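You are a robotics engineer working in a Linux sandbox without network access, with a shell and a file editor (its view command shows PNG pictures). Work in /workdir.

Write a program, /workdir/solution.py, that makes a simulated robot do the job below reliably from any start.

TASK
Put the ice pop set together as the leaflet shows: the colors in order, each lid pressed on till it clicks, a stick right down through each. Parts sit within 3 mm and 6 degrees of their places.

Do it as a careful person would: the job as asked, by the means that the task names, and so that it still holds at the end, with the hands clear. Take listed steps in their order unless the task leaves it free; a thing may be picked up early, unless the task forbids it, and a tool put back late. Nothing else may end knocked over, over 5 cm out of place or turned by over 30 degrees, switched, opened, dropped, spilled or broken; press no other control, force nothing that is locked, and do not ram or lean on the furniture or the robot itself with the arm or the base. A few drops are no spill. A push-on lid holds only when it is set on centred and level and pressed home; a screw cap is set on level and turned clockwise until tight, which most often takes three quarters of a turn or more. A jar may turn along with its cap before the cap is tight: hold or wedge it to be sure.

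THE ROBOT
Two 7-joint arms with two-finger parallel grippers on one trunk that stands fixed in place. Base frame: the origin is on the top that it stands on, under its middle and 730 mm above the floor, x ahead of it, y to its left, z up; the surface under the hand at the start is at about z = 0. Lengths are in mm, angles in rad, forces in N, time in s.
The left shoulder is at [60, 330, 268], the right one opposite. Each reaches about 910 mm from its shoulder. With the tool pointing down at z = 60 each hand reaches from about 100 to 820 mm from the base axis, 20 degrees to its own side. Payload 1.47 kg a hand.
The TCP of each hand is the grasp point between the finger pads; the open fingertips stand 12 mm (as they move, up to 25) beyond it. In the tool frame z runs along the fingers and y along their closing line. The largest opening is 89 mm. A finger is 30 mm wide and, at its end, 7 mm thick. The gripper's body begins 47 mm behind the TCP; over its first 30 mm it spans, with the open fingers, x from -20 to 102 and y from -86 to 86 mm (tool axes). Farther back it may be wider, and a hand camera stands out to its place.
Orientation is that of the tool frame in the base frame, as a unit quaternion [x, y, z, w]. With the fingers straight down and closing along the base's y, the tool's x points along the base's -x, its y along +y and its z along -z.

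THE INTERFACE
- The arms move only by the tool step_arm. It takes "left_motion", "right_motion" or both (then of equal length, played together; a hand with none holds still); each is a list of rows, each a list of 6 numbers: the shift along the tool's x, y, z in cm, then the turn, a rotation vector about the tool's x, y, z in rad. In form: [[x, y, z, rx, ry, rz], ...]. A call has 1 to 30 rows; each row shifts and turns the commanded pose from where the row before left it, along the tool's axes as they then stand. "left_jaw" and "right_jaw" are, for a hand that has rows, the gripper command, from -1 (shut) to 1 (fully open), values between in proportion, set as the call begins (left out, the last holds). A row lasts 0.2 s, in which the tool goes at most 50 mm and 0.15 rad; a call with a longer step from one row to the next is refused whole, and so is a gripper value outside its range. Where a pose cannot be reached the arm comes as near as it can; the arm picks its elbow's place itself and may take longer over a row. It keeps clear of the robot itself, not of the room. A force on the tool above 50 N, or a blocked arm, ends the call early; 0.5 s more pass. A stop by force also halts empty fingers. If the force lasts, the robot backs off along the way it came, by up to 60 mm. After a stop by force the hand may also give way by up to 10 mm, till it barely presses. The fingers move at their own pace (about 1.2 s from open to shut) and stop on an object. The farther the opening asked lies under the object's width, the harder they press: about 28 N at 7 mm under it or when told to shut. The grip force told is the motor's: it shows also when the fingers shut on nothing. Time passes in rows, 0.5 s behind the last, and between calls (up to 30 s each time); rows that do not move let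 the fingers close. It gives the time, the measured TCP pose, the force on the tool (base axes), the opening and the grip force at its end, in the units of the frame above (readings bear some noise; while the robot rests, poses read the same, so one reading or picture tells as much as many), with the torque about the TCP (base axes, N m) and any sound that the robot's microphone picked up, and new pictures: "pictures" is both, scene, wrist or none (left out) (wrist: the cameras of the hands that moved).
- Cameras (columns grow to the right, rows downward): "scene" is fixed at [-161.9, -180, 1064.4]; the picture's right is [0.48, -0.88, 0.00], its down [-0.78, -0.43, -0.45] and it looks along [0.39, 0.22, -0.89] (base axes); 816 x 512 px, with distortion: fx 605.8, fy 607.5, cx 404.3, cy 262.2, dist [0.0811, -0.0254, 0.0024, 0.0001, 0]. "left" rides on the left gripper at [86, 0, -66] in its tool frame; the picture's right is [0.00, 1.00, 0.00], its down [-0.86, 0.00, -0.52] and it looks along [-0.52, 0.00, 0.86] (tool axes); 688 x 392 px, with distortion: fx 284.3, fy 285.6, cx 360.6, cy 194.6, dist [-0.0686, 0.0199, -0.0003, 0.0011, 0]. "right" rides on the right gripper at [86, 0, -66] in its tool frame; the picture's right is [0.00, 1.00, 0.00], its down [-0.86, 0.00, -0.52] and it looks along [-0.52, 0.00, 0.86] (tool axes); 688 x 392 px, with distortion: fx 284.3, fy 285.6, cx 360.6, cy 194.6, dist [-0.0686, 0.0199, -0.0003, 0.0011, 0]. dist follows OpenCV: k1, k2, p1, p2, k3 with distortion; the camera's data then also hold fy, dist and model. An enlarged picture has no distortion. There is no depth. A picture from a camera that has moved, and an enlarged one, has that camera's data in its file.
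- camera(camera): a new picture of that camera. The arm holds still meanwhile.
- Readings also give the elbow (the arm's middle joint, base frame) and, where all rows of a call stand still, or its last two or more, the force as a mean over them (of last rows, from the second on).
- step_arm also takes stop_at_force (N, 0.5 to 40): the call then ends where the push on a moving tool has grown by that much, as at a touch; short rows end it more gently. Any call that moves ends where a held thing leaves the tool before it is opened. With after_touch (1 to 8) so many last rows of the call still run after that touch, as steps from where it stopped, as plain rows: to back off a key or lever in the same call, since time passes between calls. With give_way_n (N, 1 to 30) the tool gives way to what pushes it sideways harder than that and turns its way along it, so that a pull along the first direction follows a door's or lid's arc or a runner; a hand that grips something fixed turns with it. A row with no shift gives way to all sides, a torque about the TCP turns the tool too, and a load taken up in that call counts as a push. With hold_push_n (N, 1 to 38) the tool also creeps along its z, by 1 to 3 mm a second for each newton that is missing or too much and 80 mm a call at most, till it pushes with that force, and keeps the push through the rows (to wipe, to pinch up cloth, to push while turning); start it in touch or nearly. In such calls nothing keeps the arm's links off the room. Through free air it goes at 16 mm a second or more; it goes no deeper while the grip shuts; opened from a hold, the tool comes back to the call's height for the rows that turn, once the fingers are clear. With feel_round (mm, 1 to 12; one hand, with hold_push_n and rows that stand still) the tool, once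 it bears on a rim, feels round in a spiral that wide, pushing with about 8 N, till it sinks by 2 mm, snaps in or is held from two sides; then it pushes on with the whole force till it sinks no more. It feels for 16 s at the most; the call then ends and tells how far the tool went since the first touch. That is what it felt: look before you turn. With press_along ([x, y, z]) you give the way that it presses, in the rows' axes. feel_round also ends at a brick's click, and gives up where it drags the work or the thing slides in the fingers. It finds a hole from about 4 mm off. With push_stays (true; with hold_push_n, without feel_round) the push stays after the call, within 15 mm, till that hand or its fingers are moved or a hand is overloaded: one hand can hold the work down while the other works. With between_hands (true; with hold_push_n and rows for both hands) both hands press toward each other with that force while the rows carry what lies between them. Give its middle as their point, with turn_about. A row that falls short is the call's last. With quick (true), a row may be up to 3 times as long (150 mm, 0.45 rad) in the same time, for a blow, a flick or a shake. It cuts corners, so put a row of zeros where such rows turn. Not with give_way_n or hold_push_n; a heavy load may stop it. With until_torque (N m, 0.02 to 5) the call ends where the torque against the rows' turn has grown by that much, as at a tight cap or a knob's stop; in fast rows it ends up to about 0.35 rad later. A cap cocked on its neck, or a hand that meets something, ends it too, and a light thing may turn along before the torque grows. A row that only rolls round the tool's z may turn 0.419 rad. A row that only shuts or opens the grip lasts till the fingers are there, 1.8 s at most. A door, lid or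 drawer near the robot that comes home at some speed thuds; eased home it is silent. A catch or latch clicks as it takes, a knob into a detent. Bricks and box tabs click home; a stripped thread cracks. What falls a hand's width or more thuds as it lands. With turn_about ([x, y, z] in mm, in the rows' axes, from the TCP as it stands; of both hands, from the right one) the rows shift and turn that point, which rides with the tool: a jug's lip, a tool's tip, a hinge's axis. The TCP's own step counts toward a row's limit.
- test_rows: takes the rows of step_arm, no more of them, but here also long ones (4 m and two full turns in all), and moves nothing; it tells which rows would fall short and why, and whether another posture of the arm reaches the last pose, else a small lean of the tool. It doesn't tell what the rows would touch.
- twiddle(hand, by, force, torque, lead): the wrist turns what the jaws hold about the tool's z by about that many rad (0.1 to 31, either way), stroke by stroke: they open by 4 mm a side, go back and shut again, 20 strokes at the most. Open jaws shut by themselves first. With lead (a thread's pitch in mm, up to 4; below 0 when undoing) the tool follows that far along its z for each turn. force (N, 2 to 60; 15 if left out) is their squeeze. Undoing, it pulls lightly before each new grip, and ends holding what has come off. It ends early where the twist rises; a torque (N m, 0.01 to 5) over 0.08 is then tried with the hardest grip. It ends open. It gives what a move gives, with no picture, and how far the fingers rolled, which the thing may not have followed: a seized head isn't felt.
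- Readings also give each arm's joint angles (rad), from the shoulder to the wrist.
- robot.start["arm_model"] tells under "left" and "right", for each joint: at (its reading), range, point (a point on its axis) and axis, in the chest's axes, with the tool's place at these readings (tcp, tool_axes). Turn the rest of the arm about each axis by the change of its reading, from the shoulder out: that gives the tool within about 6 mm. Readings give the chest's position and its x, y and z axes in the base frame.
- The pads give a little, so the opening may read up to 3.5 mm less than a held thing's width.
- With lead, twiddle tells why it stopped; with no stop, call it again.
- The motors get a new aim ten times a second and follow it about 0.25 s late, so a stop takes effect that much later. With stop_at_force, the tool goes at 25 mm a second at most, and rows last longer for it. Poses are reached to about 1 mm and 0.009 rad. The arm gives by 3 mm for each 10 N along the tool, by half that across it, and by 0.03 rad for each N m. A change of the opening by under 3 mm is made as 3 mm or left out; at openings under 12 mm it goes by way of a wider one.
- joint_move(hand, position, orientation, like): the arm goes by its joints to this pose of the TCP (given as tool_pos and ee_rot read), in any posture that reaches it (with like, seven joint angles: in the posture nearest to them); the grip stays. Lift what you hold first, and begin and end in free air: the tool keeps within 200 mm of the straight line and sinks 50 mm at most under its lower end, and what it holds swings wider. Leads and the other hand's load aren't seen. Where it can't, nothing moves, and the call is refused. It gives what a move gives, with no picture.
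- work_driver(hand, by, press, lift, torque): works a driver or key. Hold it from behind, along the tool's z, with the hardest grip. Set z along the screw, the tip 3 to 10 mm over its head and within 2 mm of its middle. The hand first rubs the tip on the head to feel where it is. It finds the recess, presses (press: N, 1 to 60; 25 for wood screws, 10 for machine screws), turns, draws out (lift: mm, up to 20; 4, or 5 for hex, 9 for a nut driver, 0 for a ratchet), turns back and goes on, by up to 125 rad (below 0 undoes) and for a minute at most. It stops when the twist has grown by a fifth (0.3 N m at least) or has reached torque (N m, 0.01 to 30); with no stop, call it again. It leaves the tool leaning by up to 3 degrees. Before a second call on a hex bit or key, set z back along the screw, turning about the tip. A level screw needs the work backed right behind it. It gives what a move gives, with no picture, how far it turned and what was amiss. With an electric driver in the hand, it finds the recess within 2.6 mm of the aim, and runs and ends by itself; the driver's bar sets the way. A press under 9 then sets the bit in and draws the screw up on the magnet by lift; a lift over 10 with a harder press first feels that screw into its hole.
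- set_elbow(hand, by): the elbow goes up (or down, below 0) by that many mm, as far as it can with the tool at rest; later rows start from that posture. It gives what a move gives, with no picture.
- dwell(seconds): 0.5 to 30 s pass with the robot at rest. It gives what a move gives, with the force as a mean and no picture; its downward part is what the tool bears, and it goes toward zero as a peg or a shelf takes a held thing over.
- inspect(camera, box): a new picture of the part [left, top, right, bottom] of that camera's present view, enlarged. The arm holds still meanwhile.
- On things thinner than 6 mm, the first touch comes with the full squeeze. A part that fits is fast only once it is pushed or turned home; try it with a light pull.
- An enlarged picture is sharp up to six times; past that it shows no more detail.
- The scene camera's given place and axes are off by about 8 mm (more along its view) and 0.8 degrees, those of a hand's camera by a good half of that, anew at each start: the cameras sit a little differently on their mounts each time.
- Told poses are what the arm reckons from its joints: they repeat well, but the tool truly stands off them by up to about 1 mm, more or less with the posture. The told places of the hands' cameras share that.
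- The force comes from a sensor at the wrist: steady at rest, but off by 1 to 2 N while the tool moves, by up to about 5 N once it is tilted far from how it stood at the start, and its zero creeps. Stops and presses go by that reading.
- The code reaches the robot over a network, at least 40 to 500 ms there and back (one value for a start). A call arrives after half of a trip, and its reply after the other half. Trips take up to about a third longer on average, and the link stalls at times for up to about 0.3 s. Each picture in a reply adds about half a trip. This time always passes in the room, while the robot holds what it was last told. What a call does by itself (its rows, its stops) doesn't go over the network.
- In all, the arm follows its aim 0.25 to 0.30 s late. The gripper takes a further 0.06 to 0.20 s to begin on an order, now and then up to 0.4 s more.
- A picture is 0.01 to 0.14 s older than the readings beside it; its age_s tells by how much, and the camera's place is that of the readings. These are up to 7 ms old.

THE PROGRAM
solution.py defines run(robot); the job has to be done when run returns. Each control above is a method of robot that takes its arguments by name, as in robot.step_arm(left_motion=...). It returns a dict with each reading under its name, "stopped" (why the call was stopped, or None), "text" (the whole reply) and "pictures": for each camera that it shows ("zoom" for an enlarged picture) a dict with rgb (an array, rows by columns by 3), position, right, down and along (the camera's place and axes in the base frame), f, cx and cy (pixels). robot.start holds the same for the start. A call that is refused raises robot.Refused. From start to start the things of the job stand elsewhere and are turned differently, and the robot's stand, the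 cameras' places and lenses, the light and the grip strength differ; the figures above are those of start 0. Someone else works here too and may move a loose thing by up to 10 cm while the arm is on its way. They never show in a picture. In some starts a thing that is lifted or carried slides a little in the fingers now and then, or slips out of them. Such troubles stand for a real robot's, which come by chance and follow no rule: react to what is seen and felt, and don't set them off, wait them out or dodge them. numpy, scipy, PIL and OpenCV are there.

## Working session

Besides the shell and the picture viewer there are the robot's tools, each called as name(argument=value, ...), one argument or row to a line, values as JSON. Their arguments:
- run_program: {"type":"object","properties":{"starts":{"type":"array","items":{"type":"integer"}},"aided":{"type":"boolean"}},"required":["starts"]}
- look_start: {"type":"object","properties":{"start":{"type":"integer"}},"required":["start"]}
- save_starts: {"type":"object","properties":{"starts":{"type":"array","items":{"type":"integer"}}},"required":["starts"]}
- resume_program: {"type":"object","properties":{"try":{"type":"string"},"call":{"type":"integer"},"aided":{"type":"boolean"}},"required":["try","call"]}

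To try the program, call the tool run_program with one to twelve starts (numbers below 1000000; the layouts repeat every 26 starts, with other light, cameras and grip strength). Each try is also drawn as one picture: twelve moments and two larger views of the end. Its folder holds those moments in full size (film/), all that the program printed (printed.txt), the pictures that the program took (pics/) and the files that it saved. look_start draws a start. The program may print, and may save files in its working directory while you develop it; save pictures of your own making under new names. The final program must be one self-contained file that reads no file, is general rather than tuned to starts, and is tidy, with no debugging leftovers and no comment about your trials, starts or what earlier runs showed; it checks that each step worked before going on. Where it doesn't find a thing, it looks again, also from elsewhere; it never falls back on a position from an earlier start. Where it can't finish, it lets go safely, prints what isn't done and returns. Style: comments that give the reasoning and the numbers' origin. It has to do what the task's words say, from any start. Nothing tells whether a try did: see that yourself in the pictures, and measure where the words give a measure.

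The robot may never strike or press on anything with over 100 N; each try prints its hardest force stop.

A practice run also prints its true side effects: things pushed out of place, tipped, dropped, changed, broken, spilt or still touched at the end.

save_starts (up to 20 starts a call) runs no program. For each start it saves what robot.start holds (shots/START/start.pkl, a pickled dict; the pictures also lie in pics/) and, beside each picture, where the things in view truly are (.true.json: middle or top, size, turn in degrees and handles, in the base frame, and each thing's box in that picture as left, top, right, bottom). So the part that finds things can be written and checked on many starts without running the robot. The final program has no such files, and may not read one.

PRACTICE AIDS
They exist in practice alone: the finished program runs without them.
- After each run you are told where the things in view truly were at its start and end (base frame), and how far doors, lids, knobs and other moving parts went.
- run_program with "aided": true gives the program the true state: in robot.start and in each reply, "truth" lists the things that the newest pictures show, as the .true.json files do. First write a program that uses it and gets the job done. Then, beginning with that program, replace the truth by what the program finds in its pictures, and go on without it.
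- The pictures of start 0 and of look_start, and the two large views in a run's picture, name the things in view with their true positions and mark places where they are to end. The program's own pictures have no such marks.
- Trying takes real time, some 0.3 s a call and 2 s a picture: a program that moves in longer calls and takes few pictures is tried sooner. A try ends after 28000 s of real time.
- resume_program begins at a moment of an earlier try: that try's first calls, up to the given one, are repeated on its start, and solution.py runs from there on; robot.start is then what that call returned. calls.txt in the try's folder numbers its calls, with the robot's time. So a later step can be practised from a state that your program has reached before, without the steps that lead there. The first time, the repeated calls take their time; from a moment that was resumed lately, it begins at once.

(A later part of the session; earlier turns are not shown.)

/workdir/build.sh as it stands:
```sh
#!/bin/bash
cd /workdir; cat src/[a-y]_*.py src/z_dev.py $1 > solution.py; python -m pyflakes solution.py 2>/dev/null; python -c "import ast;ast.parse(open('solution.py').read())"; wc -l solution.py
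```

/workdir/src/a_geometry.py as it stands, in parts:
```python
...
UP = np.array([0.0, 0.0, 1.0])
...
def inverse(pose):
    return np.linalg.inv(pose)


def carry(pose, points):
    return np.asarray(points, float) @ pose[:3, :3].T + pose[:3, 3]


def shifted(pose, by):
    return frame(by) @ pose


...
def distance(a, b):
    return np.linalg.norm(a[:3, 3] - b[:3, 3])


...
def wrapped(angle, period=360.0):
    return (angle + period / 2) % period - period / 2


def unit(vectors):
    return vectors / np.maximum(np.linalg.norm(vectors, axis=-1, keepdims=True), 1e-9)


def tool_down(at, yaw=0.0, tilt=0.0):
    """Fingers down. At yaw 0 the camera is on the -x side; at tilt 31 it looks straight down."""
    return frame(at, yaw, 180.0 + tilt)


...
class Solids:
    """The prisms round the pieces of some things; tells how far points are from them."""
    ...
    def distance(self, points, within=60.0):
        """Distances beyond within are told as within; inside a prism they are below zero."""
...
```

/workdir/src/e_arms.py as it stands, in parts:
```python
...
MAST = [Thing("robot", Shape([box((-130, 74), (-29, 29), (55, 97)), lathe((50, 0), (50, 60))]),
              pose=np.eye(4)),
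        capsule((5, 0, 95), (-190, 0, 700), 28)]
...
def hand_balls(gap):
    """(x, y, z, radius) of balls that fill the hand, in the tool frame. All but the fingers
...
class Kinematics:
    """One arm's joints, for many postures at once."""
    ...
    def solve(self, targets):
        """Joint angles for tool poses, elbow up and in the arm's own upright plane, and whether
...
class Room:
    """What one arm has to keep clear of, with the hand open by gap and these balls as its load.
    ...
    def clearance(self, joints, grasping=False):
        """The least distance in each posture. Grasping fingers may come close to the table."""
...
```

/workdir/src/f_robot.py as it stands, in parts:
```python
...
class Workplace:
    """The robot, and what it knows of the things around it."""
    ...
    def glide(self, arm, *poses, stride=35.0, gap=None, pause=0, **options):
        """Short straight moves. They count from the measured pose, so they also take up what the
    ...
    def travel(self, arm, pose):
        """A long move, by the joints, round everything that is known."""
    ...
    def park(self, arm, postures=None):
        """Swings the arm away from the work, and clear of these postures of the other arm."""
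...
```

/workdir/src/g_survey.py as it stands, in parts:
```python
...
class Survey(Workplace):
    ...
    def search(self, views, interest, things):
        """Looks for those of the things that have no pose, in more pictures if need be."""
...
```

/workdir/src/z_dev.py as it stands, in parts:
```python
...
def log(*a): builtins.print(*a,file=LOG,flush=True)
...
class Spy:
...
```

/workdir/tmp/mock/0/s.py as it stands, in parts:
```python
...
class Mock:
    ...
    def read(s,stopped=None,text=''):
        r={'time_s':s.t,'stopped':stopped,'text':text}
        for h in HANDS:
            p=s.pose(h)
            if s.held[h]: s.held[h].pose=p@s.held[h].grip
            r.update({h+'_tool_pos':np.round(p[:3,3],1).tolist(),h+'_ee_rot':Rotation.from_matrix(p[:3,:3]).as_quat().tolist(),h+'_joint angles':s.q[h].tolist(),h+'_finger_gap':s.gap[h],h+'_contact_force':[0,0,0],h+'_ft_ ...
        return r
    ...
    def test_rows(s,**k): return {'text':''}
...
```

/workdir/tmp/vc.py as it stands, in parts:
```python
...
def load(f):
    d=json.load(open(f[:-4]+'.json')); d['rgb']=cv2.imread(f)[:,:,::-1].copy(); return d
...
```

```bash
cd /workdir && cat src/k_job.py src/z_dev.py tmp/main_full.py tmp/main_x.py tmp/br.sh tmp/lg.sh tmp/ed.py; ls runs runs/018_start0
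```

```text
# ---------------------------------------------------------------------------------------------
# The job
# ---------------------------------------------------------------------------------------------

LID_ON_MOLD = 71.0      # the height of a clicked lid's edge on its mold
MOLD_FLOOR = 3.0


class Assembly(Handler):
    def do(self, part, seat):
        while not part.seated:
            plan = self.route(part, seat)
            note("PLAN", part.name, plan.arm.hand, "tilt", plan.grip.tilt, "width", plan.grip.width, "cost", plan.cost, "relay" * (not plan.seat.supports), plan.pick, plan.place)
            self.pick(part, plan)
            self.place(part, plan)
            checkpoint(self, part.name)

    def install(self, part, seat):
        for attempt in range(4):
            try:
                return self.do(part, seat)
            except Trouble as trouble:
                note("TROUBLE", trouble)
                for arm in self.arms:
                    if arm.load and arm.gap > 3:
                        raise
                    if not arm.parked:
                        self.let_go(arm, arm.gap + 10)
                self.find_again([trouble.thing if isinstance(trouble, Missing) else part])
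        raise Trouble("gave up")

    def assemble(self):
        self.floor = CRUISE - 15
        self.stands.sort(key=lambda stand: carry(inverse(self.tray.pose), stand.middle)[0])
        for stand, x in zip(self.stands, (-SOCKET_X, SOCKET_X)):
            self.install(stand, Seat([self.tray], frame((x, 0, TRAY_FLOOR)), SOCKET_TOP - TRAY_FLOOR))
        self.install(self.plate, Seat(self.stands, frame(STAND_TOP * UP), PEG_TOP - STAND_TOP))
        if self.plate.pose[:3, 0] @ self.tray.pose[:3, 0] < 0:
            self.plate.pose = self.plate.pose @ frame(yaw=180)
        for k, mold in enumerate(self.molds):
            self.install(mold, Seat([self.plate], frame((PITCH * (k - 2), 0, PLATE_TOP - COLLAR_UNDERSIDE)),
                                    COLLAR_UNDERSIDE))
        for lid, mold in zip(self.lids, self.molds):
            self.install(lid, Seat([mold], frame(LID_ON_MOLD * UP), MOLD_TOP - LID_ON_MOLD))
        for stick, lid in zip(self.sticks, self.lids):
            self.install(stick, Seat([lid], frame((MOLD_FLOOR - LID_ON_MOLD) * UP),
                                     LID_TOP + LID_ON_MOLD - MOLD_FLOOR))
        for arm in self.arms:
            self.park(arm)


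# DEV
import pickle, time, builtins
LOG=open('log.txt','w')
def log(*a): builtins.print(*a,file=LOG,flush=True)
def note(*args):
    out=[]
    for a in args:
        if isinstance(a,np.ndarray) and a.shape==(4,4):
            out.append(str(np.round(np.r_[a[:3,3],Rotation.from_matrix(a[:3,:3]).as_euler('ZYX',degrees=True)],1).tolist()))
        elif isinstance(a,(np.ndarray,tuple)): out.append(str(np.round(np.array(a,float),2).tolist()))
        elif isinstance(a,(float,np.floating)): out.append('%.2f'%a)
        else: out.append(str(a))
    log(*out)
class Spy:
    def __init__(s,robot):
        s.r=robot; s.start=robot.start; s.Refused=robot.Refused; s.n=0
    def __getattr__(s,name):
        def f(**k):
            try: r=getattr(s.r,name)(**k)
            except s.r.Refused as e:
                s.n+=1; log('   #%d REFUSED'%s.n,name,{a:np.round(b,2).tolist() if isinstance(b,list) else b for a,b in k.items() if 'motion' not in a},e); raise
            s.n+=1
            extra=[l[:120] for l in r['text'].split('\n') if l and not l.startswith('stopped') and not l.startswith(('left_','right_','chest','time_s','truth')) and 'joints allow' not in l]
            h=k.get('hand') or k.get('camera') or ('left' if 'left_motion' in k else 'right')
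            if name in('step_arm','joint_move'):
                log('   #%d t=%.1f %s %s'%(s.n,r['time_s'],name[:5],h[0]),r[h+'_tool_pos'],'F',r[h+'_contact_force'],'gap',r[h+'_finger_gap'],'q',np.round(r[h+'_joint angles'],2).tolist(),{a:b for a,b in k.items() if a not in('hand','position','orientation','like') and 'motion' not in a} or '',(r['stopped'] or '')[:75],extra or '')
            elif name in('camera','inspect'): log('   #%d'%s.n,name,h,k.get('box',''))
            return r
        return f
import os
KEPT=[0]
def keep(view,thing,others):
    KEPT[0]+=1; os.makedirs('fits',exist_ok=True)
    im=np.clip(view.rgb*view.gray,0,255).astype(np.uint8)[:,:,::-1].copy(); raw=im.copy()
    e=Edges(view,thing,Solids(others+view.robot))
    if len(e.points):
        e.match(thing.pose,3); m=e.misses(thing.pose); p=view.project(carry(thing.pose,e.points))
        for q,w,mm in zip(p,e.weight,m):
            cv2.circle(im,tuple(np.rint(q*16).astype(int)),14,(0,255,0) if w>.5 and abs(mm)<0.8+0.2*view.scale_at(thing.middle) else ((0,255,255) if w>.5 else (255,0,255)),-1,cv2.LINE_AA,4)
    cv2.putText(im,'%d %s'%(KEPT[0],thing.name),(5,20),0,.7,(255,255,255),2)
    cv2.imwrite('fits/%03d.jpg'%KEPT[0],im); log('      fit picture',KEPT[0])
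def keep_case(view,thing,others,spread,about):
    os.makedirs('cases',exist_ok=True)
    pickle.dump(dict(n=KEPT[0]+1,told=view.told,mount=view.arm.mount,gap=view.arm.gap,gray=view.gray,thing=(thing.name,thing.pose),others=[(t.name,t.pose) for t in others],spread=spread,about=about,held=thing is view.arm.load),open('cases/%03d.pkl'%(KEPT[0]+1),'wb'))
def state_of(w):
    return dict(things=[(t.name,t.pose,t.seated) for t in w.things],stands=[w.things.index(s) for s in w.stands],mounts=[a.mount for a in w.arms],sides=w.sides,start=w.dev_start,n=w.robot.n,readings={k:v for k,v in w.readings.items() if k!='pictures'})
def checkpoint(w,name):
    pickle.dump(state_of(w),open('cp_%03d.pkl'%w.robot.n,'wb')); log('CHECKPOINT',w.robot.n,name,'t',w.readings['time_s'],'cpu %.0f'%time.process_time())
def restore(cls,robot,path):
    S=pickle.load(open(path,'rb')); spy=Spy(robot); spy.start=dict(S['start']); spy.start.update(robot.start); spy.start.update(S['readings']); spy.n=S['n']
    w=cls(spy); w.dev_start=S['start']; w.sides=S['sides']
    for t,(n,p,s) in zip(w.things,S['things']): t.pose,t.seated=p,s
    w.stands=[w.things[k] for k in S['stands']]
    for a,m in zip(w.arms,S['mounts']): a.mount=m
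    for a in w.arms: w.look(a)
    return w
def run(robot):
    import traceback
    w=Assembly(Spy(robot)); w.dev_start={k:v for k,v in robot.start.items() if k!='pictures'}
    keepv=[]; look=w.look
    def look2(arm):
        v=look(arm); keepv.append((w.robot.n,arm.hand,dict((k,x) for k,x in w.readings.items() if k not in('pictures',)))); return v
    w.look=look2
    try:
        try: w.find_everything()
        finally: pickle.dump(dict(keep=keepv,start=w.dev_start,sides=w.sides,things=[(th.name,th.pose) for th in w.things],mounts=[a.mount for a in w.arms]),open('survey.pkl','wb'))
        checkpoint(w,'survey')
        w.assemble()
    except Exception:
        log(traceback.format_exc()); print(traceback.format_exc()[-300:])
def run(robot):
    import traceback
    w=restore(Assembly,robot,'/workdir/runs/014_start0/cp_218.pkl'); w.floor=85
    def place(part,plan,top):
        arm,seat=plan.arm,plan.seat
        w.measure_seat(plan)
        w.travel(arm, shifted(w.seated_tool(arm, seat), seat.rise * UP))
        w.align(arm, shifted(w.seated_tool(arm, seat), (seat.depth + 15) * UP))
        w.measure_load(arm, plan.grip)
        target = w.seated_tool(arm, seat); note('target',target)
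        w.align(arm, shifted(target, (seat.depth + 4) * UP))
        w.lower(arm, shifted(target, -12 * UP), 3)
        for k in range(14):
            t=target.copy(); t[2,3]=arm.pose[2,3]-1.2; t[:2,3]+=0.15*arm.force[:2]
            w.glide(arm,t,pause=2); note('   off',arm.pose[:3,3]-target[:3,3],Rotation.from_matrix(arm.pose[:3,:3]@target[:3,:3].T).as_rotvec(degrees=True),w.readings[arm.hand+'_ft_torque'])
            if arm.force[2]>top: break
        w.measure_load(arm, plan.grip) if 0 else None
        while arm.force[2]>2:
            t=target.copy(); t[2,3]=arm.pose[2,3]+min(2.4,0.3*arm.force[2]); t[:2,3]+=0.15*arm.force[:2]
            w.glide(arm,t,pause=2)
        w.glide(arm, gap=plan.grip.width + 10, pause=2); arm.load=None
        w.glide(arm, shifted(arm.pose, 70 * UP), stride=15.0,pause=2)
        pose = w.measure(arm, part, carry(part.pose, part.shape.corners), (2, 2, 1.5, 0, 0, 0))
        if pose is not None: part.pose=pose
        part.seated=True
    try:
        for lid,mold in zip(w.lids[:2],w.molds):
            seat=Seat([mold], (0, 0, LID_ON_MOLD), MOLD_TOP - LID_ON_MOLD)
            plan=w.route(lid,seat); note('PLAN',plan.arm.hand,plan.grip.tilt,bool(plan.seat.supports))
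            w.pick(lid,plan)
            if not plan.seat.supports:
                w.place(lid,plan); plan=w.route(lid,seat); note('PLAN',plan.arm.hand,plan.grip.tilt,bool(plan.seat.supports)); w.pick(lid,plan)
            place(lid,plan,32)
        checkpoint(w,'lids')
        st=w.sticks[0]; seat=Seat([w.lids[0]], (0, 0, STICK_IN_LID), LID_TOP - STICK_IN_LID)
        plan=w.route(st,seat); note('PLAN',plan.arm.hand,plan.grip.tilt); w.pick(st,plan); place(st,plan,14)
    except Exception:
        log(traceback.format_exc()); print(traceback.format_exc()[-300:])
#!/bin/bash
# brief log
grep -hE "^(PLAN|measure|vantage|touch|placed|TROUBLE|not ident|calibrate|[A-Za-z_<>.]*(Error|Trouble|Missing))|REFUSED|heard|left the tool" /workdir/runs/$1*/log.txt | sed -E "s/ q \[[^]]*\]//; s/ pose \[[^]]*\]//; s/-0\.0/0/g; s/\.0([],])/\1/g; s/, / /g" | cut -c1-${W:-170}
#!/bin/bash
# lg.sh RUN [pattern-to-start]  : compact log
sed -E "s/ q \[[^]]*\]//" /workdir/runs/$1*/log.txt | awk -v p="${2:-.}" '$0~p{f=1} f' | cut -c1-${W:-230}
def sub(f,a,b):
    f='/workdir/src/'+[x for x in __import__('os').listdir('/workdir/src') if x.startswith(f)][0]
    s=open(f).read(); assert s.count(a)==1,(f,a,s.count(a)); open(f,'w').write(s.replace(a,b))
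runs:
002_start1
004_start0
005_start0
006_start0
007_start0
008_start0
009_start0
010_start6
011_start0
011_start6
012_start11
012_start12
012_start6
013_start0
014_start0
015_start0
016_start0
017_start0
018_start0

runs/018_start0:
calls.txt
cases
cp_067.pkl
cp_089.pkl
cp_114.pkl
cp_144.pkl
cp_170.pkl
cp_192.pkl
film
film.png
fits
log.txt
pics
printed.txt
solution.py
survey.pkl
```

```bash
cd /workdir && awk '/CHECKPOINT 192/{f=1} f' runs/018_start0/log.txt | cut -c1-330 | head -60
```

```text
CHECKPOINT 192 orange mold t 297.1 cpu 40
PLAN yellow mold right tilt -30 width 37 cost 21.15  [70.5, 193.4, 95.9, -60.0, 30.0, -180.0] [259.4, 25.5, 115.9, 65.9, 30.0, -180.0]
   #193 t=298.6 step_ r [22.1, -546.8, 539.8] F [-0.6, 0.2, 0.1] gap 53.2 q [-1.73, -0.56, -0.01, 1.59, -0.0, 2.1, 0.01] {'right_jaw': 0.1936936936936937}  
vantage yellow mold [0.0, 0.0, 0.0] 0.85 34.07
   #194 t=300.8 joint l [392.8, 352.2, 279.1] F [-0.1, -0.4, -0.2] gap 46.8 q [-0.06, -0.5, -0.01, 2.36, 0.0, 1.28, -0.28]   
   #195 t=302.8 joint l [209.7, 590.0, 400.2] F [-0.3, -0.4, -0.3] gap 46.8 q [-1.02, -0.56, -0.02, 2.06, -0.01, 1.65, 0.01]   
   #196 t=305.6 joint r [410.0, -515.3, 437.3] F [-0.5, 0.0, 0.0] gap 53.2 q [-0.64, -0.34, -0.01, 1.83, 0.27, 1.53, 0.62]   
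   #197 t=307.6 joint r [479.1, -44.3, 305.1] F [0.0, 0.2, 0.4] gap 53.2 q [0.41, -0.12, 0.02, 2.08, 0.55, 0.96, 1.24]   
   #198 t=310.4 joint r [70.5, 193.4, 144.7] F [-0.5, 0.2, 0.1] gap 53.2 q [1.51, 0.1, 0.01, 2.33, 0.82, 0.38, 1.85]   
   #200 inspect right [179, 4, 540, 209]
measure yellow mold share 0.90 pose [70.8, 195.0, 0.4, -0.0, -0.0, 0.0] change [0.8, 0.9, 0.4, -0.0, -0.0, 0.0]
      fit picture 27
   #201 t=312.6 joint r [71.8, 193.8, 144.8] F [-0.5, 0.1, 0.2] gap 53.2 q [1.51, 0.1, 0.01, 2.33, 0.82, 0.38, 1.85]   
   #202 t=314.0 step_ r [71.1, 194.6, 113.6] F [-0.3, 0.1, 0.0] gap 53.2 q [1.49, 0.18, 0.04, 2.32, 0.94, 0.33, 1.73]   
   #203 t=315.4 step_ r [71.2, 194.0, 96.3] F [-0.5, 0.2, 0.2] gap 53.2 q [1.48, 0.22, 0.07, 2.31, 1.02, 0.3, 1.65] {'stop_at_force': 5.0}  
   #204 t=316.9 step_ r [70.8, 194.2, 96.3] F [-0.1, 0.0, 0.4] gap 36.9 q [1.48, 0.22, 0.07, 2.31, 1.02, 0.3, 1.65] {'right_jaw': -1.0}  
   #205 t=318.7 step_ r [71.0, 193.7, 178.2] F [-0.5, 0.1, 0.3] gap 36.9 q [1.49, 0.03, 0.01, 2.31, 0.7, 0.45, 1.97]   ['right hand out of reach, approached as far as the arm can: row 6 (row 6: the arm would meet the other arm; short by 4.0 ']
   #206 inspect right [137, 58, 579, 309]
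measure yellow mold share 0.82 pose [70.5, 194.3, 83.5, -0.1, -0.7, -0.3] change [-1.5, 0.7, -0.9, 0.0, 0.5, 0.6]
      fit picture 28
vantage rack plate [35.0, 70.0, 0.0] 0.59 27.62
   #207 REFUSED joint_move {'hand': 'right', 'position': [104.02, 170.45, 180.06], 'like': [1.35, 0.2, 0.0, 1.95, 0.36, 1.08, 1.01], 'orientation': [0.98, 0.08, -0.16, -0.02]} it found no way there; nothing moved
   #208 REFUSED joint_move {'hand': 'right', 'position': [71.03, 193.57, 237.9], 'like': [1.47, -0.07, 0.0, 2.25, 0.55, 0.6, 2.12], 'orientation': [0.84, -0.48, -0.22, -0.13]} it found no way there; nothing moved
   #209 REFUSED joint_move {'hand': 'right', 'position': [71.03, 193.57, 237.9], 'like': [1.47, -0.07, 0.0, 2.25, 0.55, 0.6, 2.12], 'orientation': [0.84, -0.48, -0.22, -0.13]} it found no way there; nothing moved
   #210 REFUSED joint_move {'hand': 'right', 'position': [117.04, 65.88, 300.0], 'like': [1.43, -0.27, 0.0, 2.11, 0.0, 1.3, 1.97], 'orientation': [0.96, -0.27, 0.0, -0.0]} it found no way there; nothing moved
   #211 REFUSED joint_move {'hand': 'right', 'position': [174.14, 53.34, 300.0], 'like': [1.28, -0.27, 0.0, 2.11, 0.0, 1.3, 1.97], 'orientation': [0.94, -0.34, 0.0, -0.0]} it found no way there; nothing moved
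TROUBLE the right arm finds no way to [210.  86. 213.]
Traceback (most recent call last):
  File "solution.py", line 1864, in run
    w.assemble()
    ~~~~~~~~~~^^
  File "solution.py", line 1786, in assemble
    self.install(mold, Seat([self.plate], frame((PITCH * (k - 2), 0, PLATE_TOP - COLLAR_UNDERSIDE)),
    ~~~~~~~~~~~~^^^^^^^^^^^^^^^^^^^^^^^^^^^^^^^^^^^^^^^^^^^^^^^^^^^^^^^^^^^^^^^^^^^^^^^^^^^^^^^^^^^^
  File "solution.py", line 1766, in install
    return self.do(part, seat)
           ~~~~~~~^^^^^^^^^^^^
  File "solution.py", line 1760, in do
    self.place(part, plan)
    ~~~~~~~~~~^^^^^^^^^^^^
  File "solution.py", line 1717, in place
    self.measure_seat(plan)
    ~~~~~~~~~~~~~~~~~^^^^^^
  File "solution.py", line 1628, in measure_seat
    self.vantage(arm, shifted(plan.place, seat.rise * UP), support, points)
    ~~~~~~~~~~~~^^^^^^^^^^^^^^^^^^^^^^^^^^^^^^^^^^^^^^^^^^^^^^^^^^^^^^^^^^^
  File "solution.py", line 1574, in vantage
    self.go(arm, poses[best] if np.isfinite(merits[best]) else pose)
    ~~~~~~~^^^^^^^^^^^^^^^^^^^^^^^^^^^^^^^^^^^^^^^^^^^^^^^^^^^^^^^^^
  File "solution.py", line 1159, in go
    self.travel(arm, pose)
    ~~~~~~~~~~~^^^^^^^^^^^
  File "solution.py", line 1117, in travel
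    raise Trouble(f"the {arm.hand} arm finds no way to {np.round(pose[:3, 3])}")
<run_path>.Trouble: the right arm finds no way to [210.  86. 213.]
```

View /workdir/runs/018_start0/film.png

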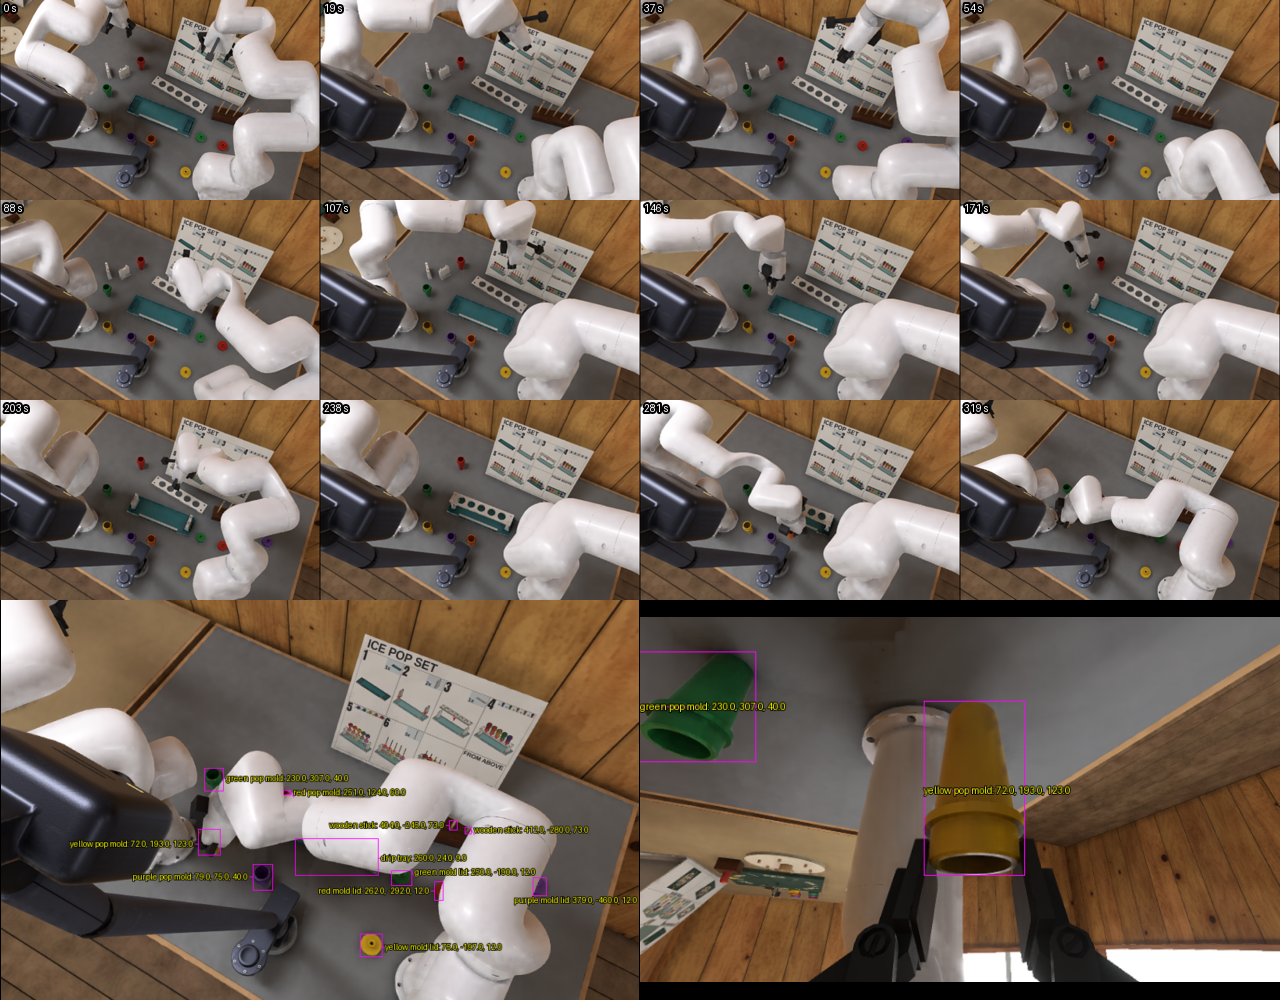

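```bash
cd /workdir && cat > tmp/main_p.py <<'EOF'
def run(robot):
    import re
    w=Workplace(Spy(robot)); w.floor=280
    L,R=w.arms
    w.glide(L, shifted(L.pose,120*UP),gap=30,pause=2); w.glide(R, shifted(R.pose,70*UP),gap=50,pause=2)
    w.park(L)
    w.travel(R,tool_down((330,0,300),0))
    out=[]
    def rows(poses):
        r=[]
        for a,b in zip(poses,poses[1:]):
            c=inverse(a)@b; r.append([*(c[:3,3]/10).tolist(),*Rotation.from_matrix(c[:3,:3]).as_rotvec().tolist()])
        return r
    first=True
    for name,a,b in (('other',(260,130),(60,330)),('other',(170,100),(60,330)),('mast',(280,0),(0,0)),('mast',(230,-130),(0,0)),('own',(380,-200),(60,-330))):
      for z in (20,90,180):
        for yaw in (-60,0,60,120,180):
          for tilt in (0,-30):
            if name!='other' and tilt and z==90: continue
            p0=tool_down((*a,z),yaw,tilt); p1=tool_down((*b,z),yaw,tilt)
            if not R.kinematics.solve(p0)[1][0]: continue
            mid=tool_down((330,0,300),yaw/2 if yaw<100 else (yaw-360)/2,0); m2=tool_down((330,0,300),yaw,0)
            ps=[R.pose,mid,m2,p0]+[shifted(p0,(p1-p0)[:3,3]*s) for s in np.linspace(0,1,21)[1:]]
            t=robot.test_rows(right_motion=rows(ps))['text']
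            if first: log(t); first=False
            out.append((name,ps,t))
    pickle.dump((out,{k:v for k,v in robot.start.items() if k!='pictures'},L.joints),open('probe.pkl','wb'))
EOF
./build.sh tmp/main_p.py
```

```text
1879 solution.py
```

run_program(
  starts=[0],
)

```text
start 0: the program ran to its end; ended at 16 s after 130 calls; force stops 0; side effects: none; picture: runs/019_start0/film.png
truly, at the start (base frame, mm): drip tray middle [260.0, 24.0, 9.0], turned -84.0 degrees; end stand middle [331.0, 374.0, 41.0], turned 134.0 degrees; end stand middle [364.0, 298.0, 41.0], turned 67.0 degrees; rack plate middle [405.0, 1.0, 5.0], turned -95.0 degrees; red pop mold middle [450.0, 248.0, 40.0], turned 85.0 degrees; wooden stick middle [396.0, -209.0, 73.0], turned -77.0 degrees; orange pop mold middle [113.0, -6.0, 40.0], turned -36.0 degrees; wooden stick middle [404.0, -245.0, 73.0], turned -77.0 degrees; yellow pop mold middle [72.0, 193.0, 40.0], turned 96.0 degrees; wooden stick middle [412.0, -280.0, 73.0], turned -77.0 degrees; green pop mold middle [230.0, 307.0, 40.0], turned 94.0 degrees; wooden stick middle [420.0, -315.0, 73.0], turned -77.0 degrees; purple pop mold middle [79.0, 75.0, 40.0], turned -40.0 degrees; wooden stick middle [428.0, -350.0, 73.0], turned -77.0 degrees; red mold lid middle [262.0, -292.0, 12.0], turned -73.0 degrees; yellow mold lid middle [75.0, -197.0, 12.0], turned -99.0 degrees
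truly, at the end (base frame, mm): drip tray middle [260.0, 24.0, 9.0], turned -84.0 degrees; end stand middle [331.0, 374.0, 41.0], turned 134.0 degrees; end stand middle [364.0, 298.0, 41.0], turned 67.0 degrees; rack plate middle [405.0, 1.0, 5.0], turned -95.0 degrees; red pop mold middle [450.0, 248.0, 40.0], turned 85.0 degrees; wooden stick middle [396.0, -209.0, 73.0], turned -77.0 degrees; orange pop mold middle [113.0, -6.0, 40.0], turned -36.0 degrees; wooden stick middle [404.0, -245.0, 73.0], turned -77.0 degrees; yellow pop mold middle [72.0, 193.0, 40.0], turned 96.0 degrees; wooden stick middle [412.0, -280.0, 73.0], turned -77.0 degrees; green pop mold middle [230.0, 307.0, 40.0], turned 94.0 degrees; wooden stick middle [420.0, -315.0, 73.0], turned -77.0 degrees; purple pop mold middle [79.0, 75.0, 40.0], turned -40.0 degrees; wooden stick middle [428.0, -350.0, 73.0], turned -77.0 degrees; red mold lid middle [262.0, -292.0, 12.0], turned -73.0 degrees; yellow mold lid middle [75.0, -197.0, 12.0], turned -99.0 degrees
```

```bash
cd /workdir && tail -5 runs/019*/log.txt | cut -c1-900; cat tmp/dev.py | head -20; python - <<'EOF'
import pickle,collections,re
out,start,lj=pickle.load(open('/workdir/runs/019_start0/probe.pkl','rb'))
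print(len(out))
for n,ps,t in out[:60:6]: print(n,t[:420].replace('\n',' | '));print()
EOF
```

```text
   #1 t=1.8 step_ l [441.3, 340.3, 362.8] F [0.0, 0.2, 0.1] gap 29.6 q [-1.07, -0.51, 0.78, 1.96, 0.35, 1.56, 2.78] {'left_jaw': -0.32432432432432434}  
   #2 t=3.2 step_ r [487.8, -90.4, 362.6] F [0.0, 0.2, -0.1] gap 50.0 q [0.35, 0.05, 0.17, 1.6, -0.01, 1.49, -2.62] {'right_jaw': 0.12612612612612617}  
   #3 t=7.3 joint l [22.0, 546.7, 540.5] F [0.0, -0.1, 0.5] gap 29.6 q [-1.73, -0.56, -0.01, 1.58, -0.0, 2.11, 0.01]   
   #4 t=8.7 joint r [329.4, -0.1, 300.1] F [-0.2, 0.1, 0.0] gap 50.0 q [0.86, -0.18, 0.02, 2.02, 0.0, 1.3, -2.25]   
right hand would fall short: row 11, 12, 13, 14, 15, 16, 17, 18, 19, 20, 21, 22, 23 (row 11: the arm would meet the robot's body; short by 8.0 mm and 0.0 rad; no clear posture reaches the last pose from here)
import json,glob,pickle,time,sys,os
exec(''.join(open(f).read() for f in sorted(glob.glob('/workdir/src/[a-y]_*.py'))))
np.set_printoptions(precision=2,suppress=True,linewidth=170)
def loadpic(f):
    d=json.load(open(f[:-4]+'.json')); d['rgb']=cv2.imread(f)[:,:,::-1].copy(); return d
def overlay(view,things,others=None,rgb=None,scale=1):
    im=np.clip(view.rgb*view.gray,0,255).astype(np.uint8)[:,:,::-1].copy() if rgb is None else rgb[:,:,::-1].copy()
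    im=cv2.resize(im,None,fx=scale,fy=scale,interpolation=cv2.INTER_CUBIC)
    for t in things:
        e=Edges(view,t,others or Solids([]))
        if not len(e.points): continue
        e.match(t.pose,3); m=e.misses(t.pose); p=view.project(carry(t.pose,e.points))
        for q,w,mm in zip(p,e.weight,m):
            cv2.circle(im,tuple(np.rint(((q+.5)*scale-.5)*16).astype(int)),12,(0,255,0) if w>.5 and abs(mm)<1 else ((0,255,255) if w>.5 else (255,0,255)),-1,cv2.LINE_AA,4)
    return im[::-1,::-1]
def sheet(ims,cols,out='/workdir/tmp/a.png'):
    H=max(i.shape[0] for i in ims); W=max(i.shape[1] for i in ims)
    ims=[np.pad(i,((0,H-i.shape[0]),(0,W-i.shape[1]),(0,0))) for i in ims]
    while len(ims)%cols: ims.append(ims[0]*0)
    cv2.imwrite(out,np.vstack([np.hstack(ims[i:i+cols]) for i in range(0,len(ims),cols)]))
126
other right hand would fall short: row 11, 12, 13, 14, 15, 16, 17, 18, 19, 20, 21, 22, 23 (row 11: the arm would meet the robot's body; short by 8.0 mm and 0.0 rad; no clear posture reaches the last pose from here)

other right hand would fall short: row 17, 18, 19, 20, 21, 22, 23 (row 17: the arm would meet the robot's body; short by 4.0 mm and 0.0 rad; no clear posture reaches the last pose from here)

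other right hand would fall short: row 10, 11, 12, 13, 14, 15, 16, 17, 18, 19, 20, 21, 22, 23 (row 10: the arm would meet the other arm; short by 15.0 mm and 0.0 rad; no clear posture reaches the last pose from here)

other right hand would fall short: row 9, 10, 11, 12, 13, 14, 15, 16, 17, 18, 19, 20, 21, 22, 23 (row 9: the arm would meet the other arm; short by 8.0 mm and 0.0 rad; no clear posture reaches the last pose from here)

other right hand would fall short: row 15, 16, 17, 18, 19, 20, 21, 22, 23 (row 15: the arm would meet the other arm; short by 15.0 mm and 0.0 rad; no clear posture reaches the last pose from here)

other right hand would fall short: row 12, 13, 14, 15, 16, 17, 18, 19, 20, 21, 22, 23 (row 12: the arm would meet the robot's body; short by 15.0 mm and 0.0 rad; no clear posture reaches the last pose from here)

other right hand would fall short: row 14, 15, 16, 17, 18, 19, 20, 21, 22, 23 (row 14: the arm would meet the robot's body; short by 11.0 mm and 0.0 rad; no clear posture reaches the last pose from here)

other right hand would fall short: row 15, 16, 17, 18, 19, 20, 21, 22, 23 (row 15: the arm would meet the robot's body; short by 13.0 mm and 0.0 rad; no clear posture reaches the last pose from here)

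other right hand would fall short: row 3, 4, 5, 6, 7, 8, 9, 10, 11, 12, 13, 14, 15, 16, 17, 18, 19, 20, 21, 22, 23 (row 3: the arm would meet the other arm; short by 71.0 mm and 0.175 rad; no clear posture reaches the last pose from here)

other right hand would fall short: row 15, 16, 17, 18, 19, 20, 21, 22, 23 (row 15: the arm would meet the other arm; short by 14.0 mm and 0.0 rad; no clear posture reaches the last pose from here)
```

```bash
cd /workdir && cat > tmp/t_self.py <<'EOF'
exec(open('/workdir/tmp/dev.py').read())
import re
out,start,lj=pickle.load(open('/workdir/runs/019_start0/probe.pkl','rb'))
L,R=Kinematics(start,'left'),Kinematics(start,'right')
balls=hand_balls(50)
for n,ps,t in out:
    m=re.search(r'\(row (\d+): ([^;]*); short by ([\d.]+) mm',t)
    if not m: print(n,'none',t[:80]); continue
    k=int(m.group(1)); 
    if k<=3: continue
    d=unit((ps[k]-ps[k-1])[:3,3]); p=shifted(ps[k],-float(m.group(3))*d)
    (q,),(ok,)=R.solve(p)
    res=[]
    for things in ([L.column],MAST,[R.column]):
        g=Solids(things).distance(carry(p,balls[:,:3]),200)-balls[:,3]; res.append('%4.0f b%-2d'%(g.min(),g.argmin()))
    room=Room(R,[L.column]+MAST,[],50)
    e=Rotation.from_matrix(p[:3,:3]).as_euler('ZYX',degrees=True)
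    print(n[:3],np.round(p[:3,3]).astype(int),'yaw %4.0f t%3.0f'%(wrapped(e[0]+180),-e[1]),m.group(2)[19:26],'|',*res,'all %3.0f'%room.clearance([q],True)[0])
print(len(balls)); print(balls[40:].round().astype(int).tolist())
EOF
python tmp/t_self.py | awk 'NR%2==1 || NR>100' | cut -c1-400
```

```text
oth [186 204  20] yaw  -60 t -0 the rob |   23 b52  143 b23  148 b51 all  -3
oth [171 219  20] yaw    0 t -0 the oth |   20 b51  148 b23  148 b51 all  -4
oth [208 182  20] yaw   60 t-30 nd (1 i |  102 b45   75 b53  148 b51 all  -6
oth [123 267  20] yaw  120 t-30 the rob |   -1 b24  148 b51  148 b51 all  -6
oth [138 252  20] yaw -180 t-30 the rob |   10 b0   148 b51  148 b51 all  -6
oth [194 196  90] yaw    0 t -0 the oth |   42 b53  148 b51  148 b51 all  29
oth [146 244  90] yaw   60 t-30 the rob |    8 b47   99 b52  148 b51 all   8
oth [133 257  90] yaw  120 t-30 the rob |   12 b49  148 b51  148 b51 all  12
oth [146 244  90] yaw -180 t-30 the rob |   22 b49  148 b51  148 b51 all  22
oth [196 194 180] yaw    0 t -0 the oth |   35 b52  148 b51  148 b51 all  35
oth [164 226 180] yaw   60 t-30 the oth |    9 b46  123 b52  148 b51 all   9
oth [151 239 180] yaw  120 t-30 the oth |   29 b26  148 b51  148 b51 all  29
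oth [163 227 180] yaw -180 t-30 the oth |   33 b16  148 b51  148 b51 all  33
oth [157 127  20] yaw  -60 t-30 the oth |   -8 b51   82 b22  148 b51 all -53
oth [127 190  20] yaw    0 t-30 the rob |    7 b51   91 b23  148 b51 all -12
oth [105 237  20] yaw   60 t-30 the rob |    1 b24   77 b53  148 b51 all  -6
oth [ 98 250  20] yaw  120 t-30 the rob |    5 b0   126 b50  148 b51 all  -6
oth [114 217  20] yaw -180 t-30 the rob |   24 b0   134 b46  148 b51 all  -6
oth [135 174  90] yaw    0 t -0 the oth |   26 b47  105 b22  148 b51 all  12
oth [134 175  90] yaw   60 t -0 the oth |   28 b47   71 b52  148 b51 all  11
oth [135 174  90] yaw  120 t -0 the oth |   26 b49  112 b45  148 b51 all  12
oth [135 174  90] yaw -180 t -0 the oth |   26 b23  105 b46  148 b51 all  12
oth [151 141 180] yaw  -60 t -0 the oth |   15 b52  119 b0   148 b51 all  15
oth [137 170 180] yaw    0 t-30 the oth |    9 b47  122 b51  148 b51 all   9
oth [106 234 180] yaw   60 t-30 the oth |  -12 b45  108 b52  148 b51 all -12
oth [110 225 180] yaw  120 t-30 the oth |   23 b3   144 b52  148 b51 all  23
oth [121 202 180] yaw -180 t-30 the oth |   14 b21  148 b51  148 b51 all  14
mas [115   0  20] yaw  -60 t-30 the rob |  109 b51  -40 b22  148 b51 all -40
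mas [191   0  20] yaw    0 t-30 the rob |  148 b51  -16 b53  148 b51 all -16
mas [88  0 20] yaw  120 t-30 the rob |  148 b51  -11 b45  121 b51 all -11
mas [60  0 20] yaw -180 t-30 the rob |  148 b51   -9 b49  148 b51 all  -9
mas [108   0  90] yaw    0 t -0 the rob |  148 b51  -17 b52  148 b51 all -17
mas [56  0 90] yaw -180 t -0 the rob |  148 b51   -9 b49  148 b51 all  -9
mas [ 65   0 180] yaw  -60 t-30 the rob |  114 b51   -6 b22  148 b51 all  -6
mas [129   0 180] yaw    0 t-30 the rob |  148 b51   -6 b52  148 b51 all  -9
mas [ 39   0 180] yaw  120 t -0 the rob |  148 b51   -8 b24  147 b52 all  -8
mas [ 32   0 180] yaw -180 t -0 the rob |  148 b51   -4 b49  148 b51 all  -4
mas [ 71 -40  20] yaw  -60 t -0 the rob |  148 b51  -19 b52  148 b51 all -19
mas [ 80 -45  20] yaw    0 t -0 the rob |  148 b51  -23 b47  148 b51 all -23
mas [ 94 -53  20] yaw   60 t -0 the rob |  148 b51  -25 b46  129 b52 all -25
mas [ 68 -38  20] yaw  120 t-30 the rob |  148 b51   -5 b24   78 b51 all  -6
mas [ 67 -38  20] yaw -180 t-30 the rob |  148 b51   -6 b21  148 b51 all  -6
mas [ 57 -32  90] yaw    0 t -0 the rob |  148 b51  -22 b37  144 b23 all -22
mas [ 50 -28  90] yaw  120 t -0 the rob |  148 b51   -8 b0   127 b52 all  -8
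mas [ 30 -17 180] yaw  -60 t -0 the rob |  148 b51   -6 b12  148 b51 all  -6
mas [ 56 -32 180] yaw    0 t -0 the rob |  148 b51  -17 b52  142 b22 all -17
mas [ 51 -29 180] yaw   60 t -0 the rob |  148 b51   -0 b46  123 b52 all  -0
mas [ 35 -20 180] yaw  120 t-30 the rob |  148 b51   -6 b24   92 b51 all  -6
mas [ 21 -12 180] yaw -180 t-30 the rob |  148 b51   -6 b0   148 b51 all  -6
own [ 208 -270   20] yaw  -60 t-30 the rob |  148 b51  142 b53   37 b22 all  -6
own [ 260 -249   20] yaw    0 t-30 the rob |  148 b51  148 b51   -5 b51 all  -6
own [ 227 -262   20] yaw   60 t -0 nd (1 i |  148 b51  148 b51   44 b51 all  -3
own [ 218 -266   20] yaw   60 t-30 the rob |  148 b51  148 b51  -24 b51 all -17
own [ 250 -253   20] yaw  120 t -0 the rob |  148 b51  148 b51   68 b51 all  -3
own [ 198 -274   20] yaw  120 t-30 the rob |  148 b51  148 b51   40 b46 all  -6
own [ 241 -257   20] yaw -180 t -0 the rob |  148 b51  148 b51   58 b51 all  -3
own [ 153 -292   20] yaw -180 t-30 the rob |  148 b51  148 b51    7 b24 all  -6
own [ 197 -274   90] yaw  -60 t -0 nd (1 i |  148 b51  148 b51    1 b23 all   1
own [ 212 -268   90] yaw    0 t -0 the rob |  148 b51  148 b51   -2 b53 all  -2
own [ 205 -271   90] yaw   60 t -0 nd (1 i |  148 b51  148 b51    5 b53 all   5
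own [ 197 -274   90] yaw  120 t -0 nd (1 i |  148 b51  148 b51    1 b47 all   1
own [ 197 -274   90] yaw -180 t -0 nd (1 i |  148 b51  148 b51    3 b49 all   3
own [ 183 -280  180] yaw  -60 t -0 the rob |  148 b51  148 b51  -22 b22 all -22
own [ 188 -278  180] yaw  -60 t-30 the rob |  148 b51  148 b51  -18 b22 all -18
own [ 208 -270  180] yaw    0 t -0 the rob |  148 b51  148 b51  -23 b52 all -23
own [ 252 -252  180] yaw    0 t-30 nd (1 i |  148 b51  148 b51   -8 b51 all  -8
own [ 188 -278  180] yaw   60 t -0 the rob |  148 b51  148 b51  -21 b52 all -21
own [ 338 -217  180] yaw   60 t-30 nd (1 i |  148 b51  148 b51   96 b51 all  40
own [ 182 -280  180] yaw  120 t -0 the rob |  148 b51  148 b51  -23 b46 all -23
own [ 175 -283  180] yaw  120 t-30 the rob |  148 b51  148 b51  -19 b46 all -19
own [ 175 -283  180] yaw -180 t -0 the rob |  148 b51  148 b51  -22 b49 all -22
own [ 155 -291  180] yaw -180 t-30 the rob |  148 b51  148 b51    6 b41 all   6
55
[[-6, 31, 1, 7], [-6, 31, -11, 7], [6, 31, 1, 7], [6, 31, -11, 7], [0, 31, -25, 16], [0, 41, -41, 20], [0, 45, -66, 26], [0, 34, -88, 36], [0, 0, -70, 26], [-18, 0, -108, 44], [0, 0, -150, 50], [0, 0, -195, 52], [86, 0, -67, 24], [72, 0, -98, 22], [50, 0, -128, 24]]
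```

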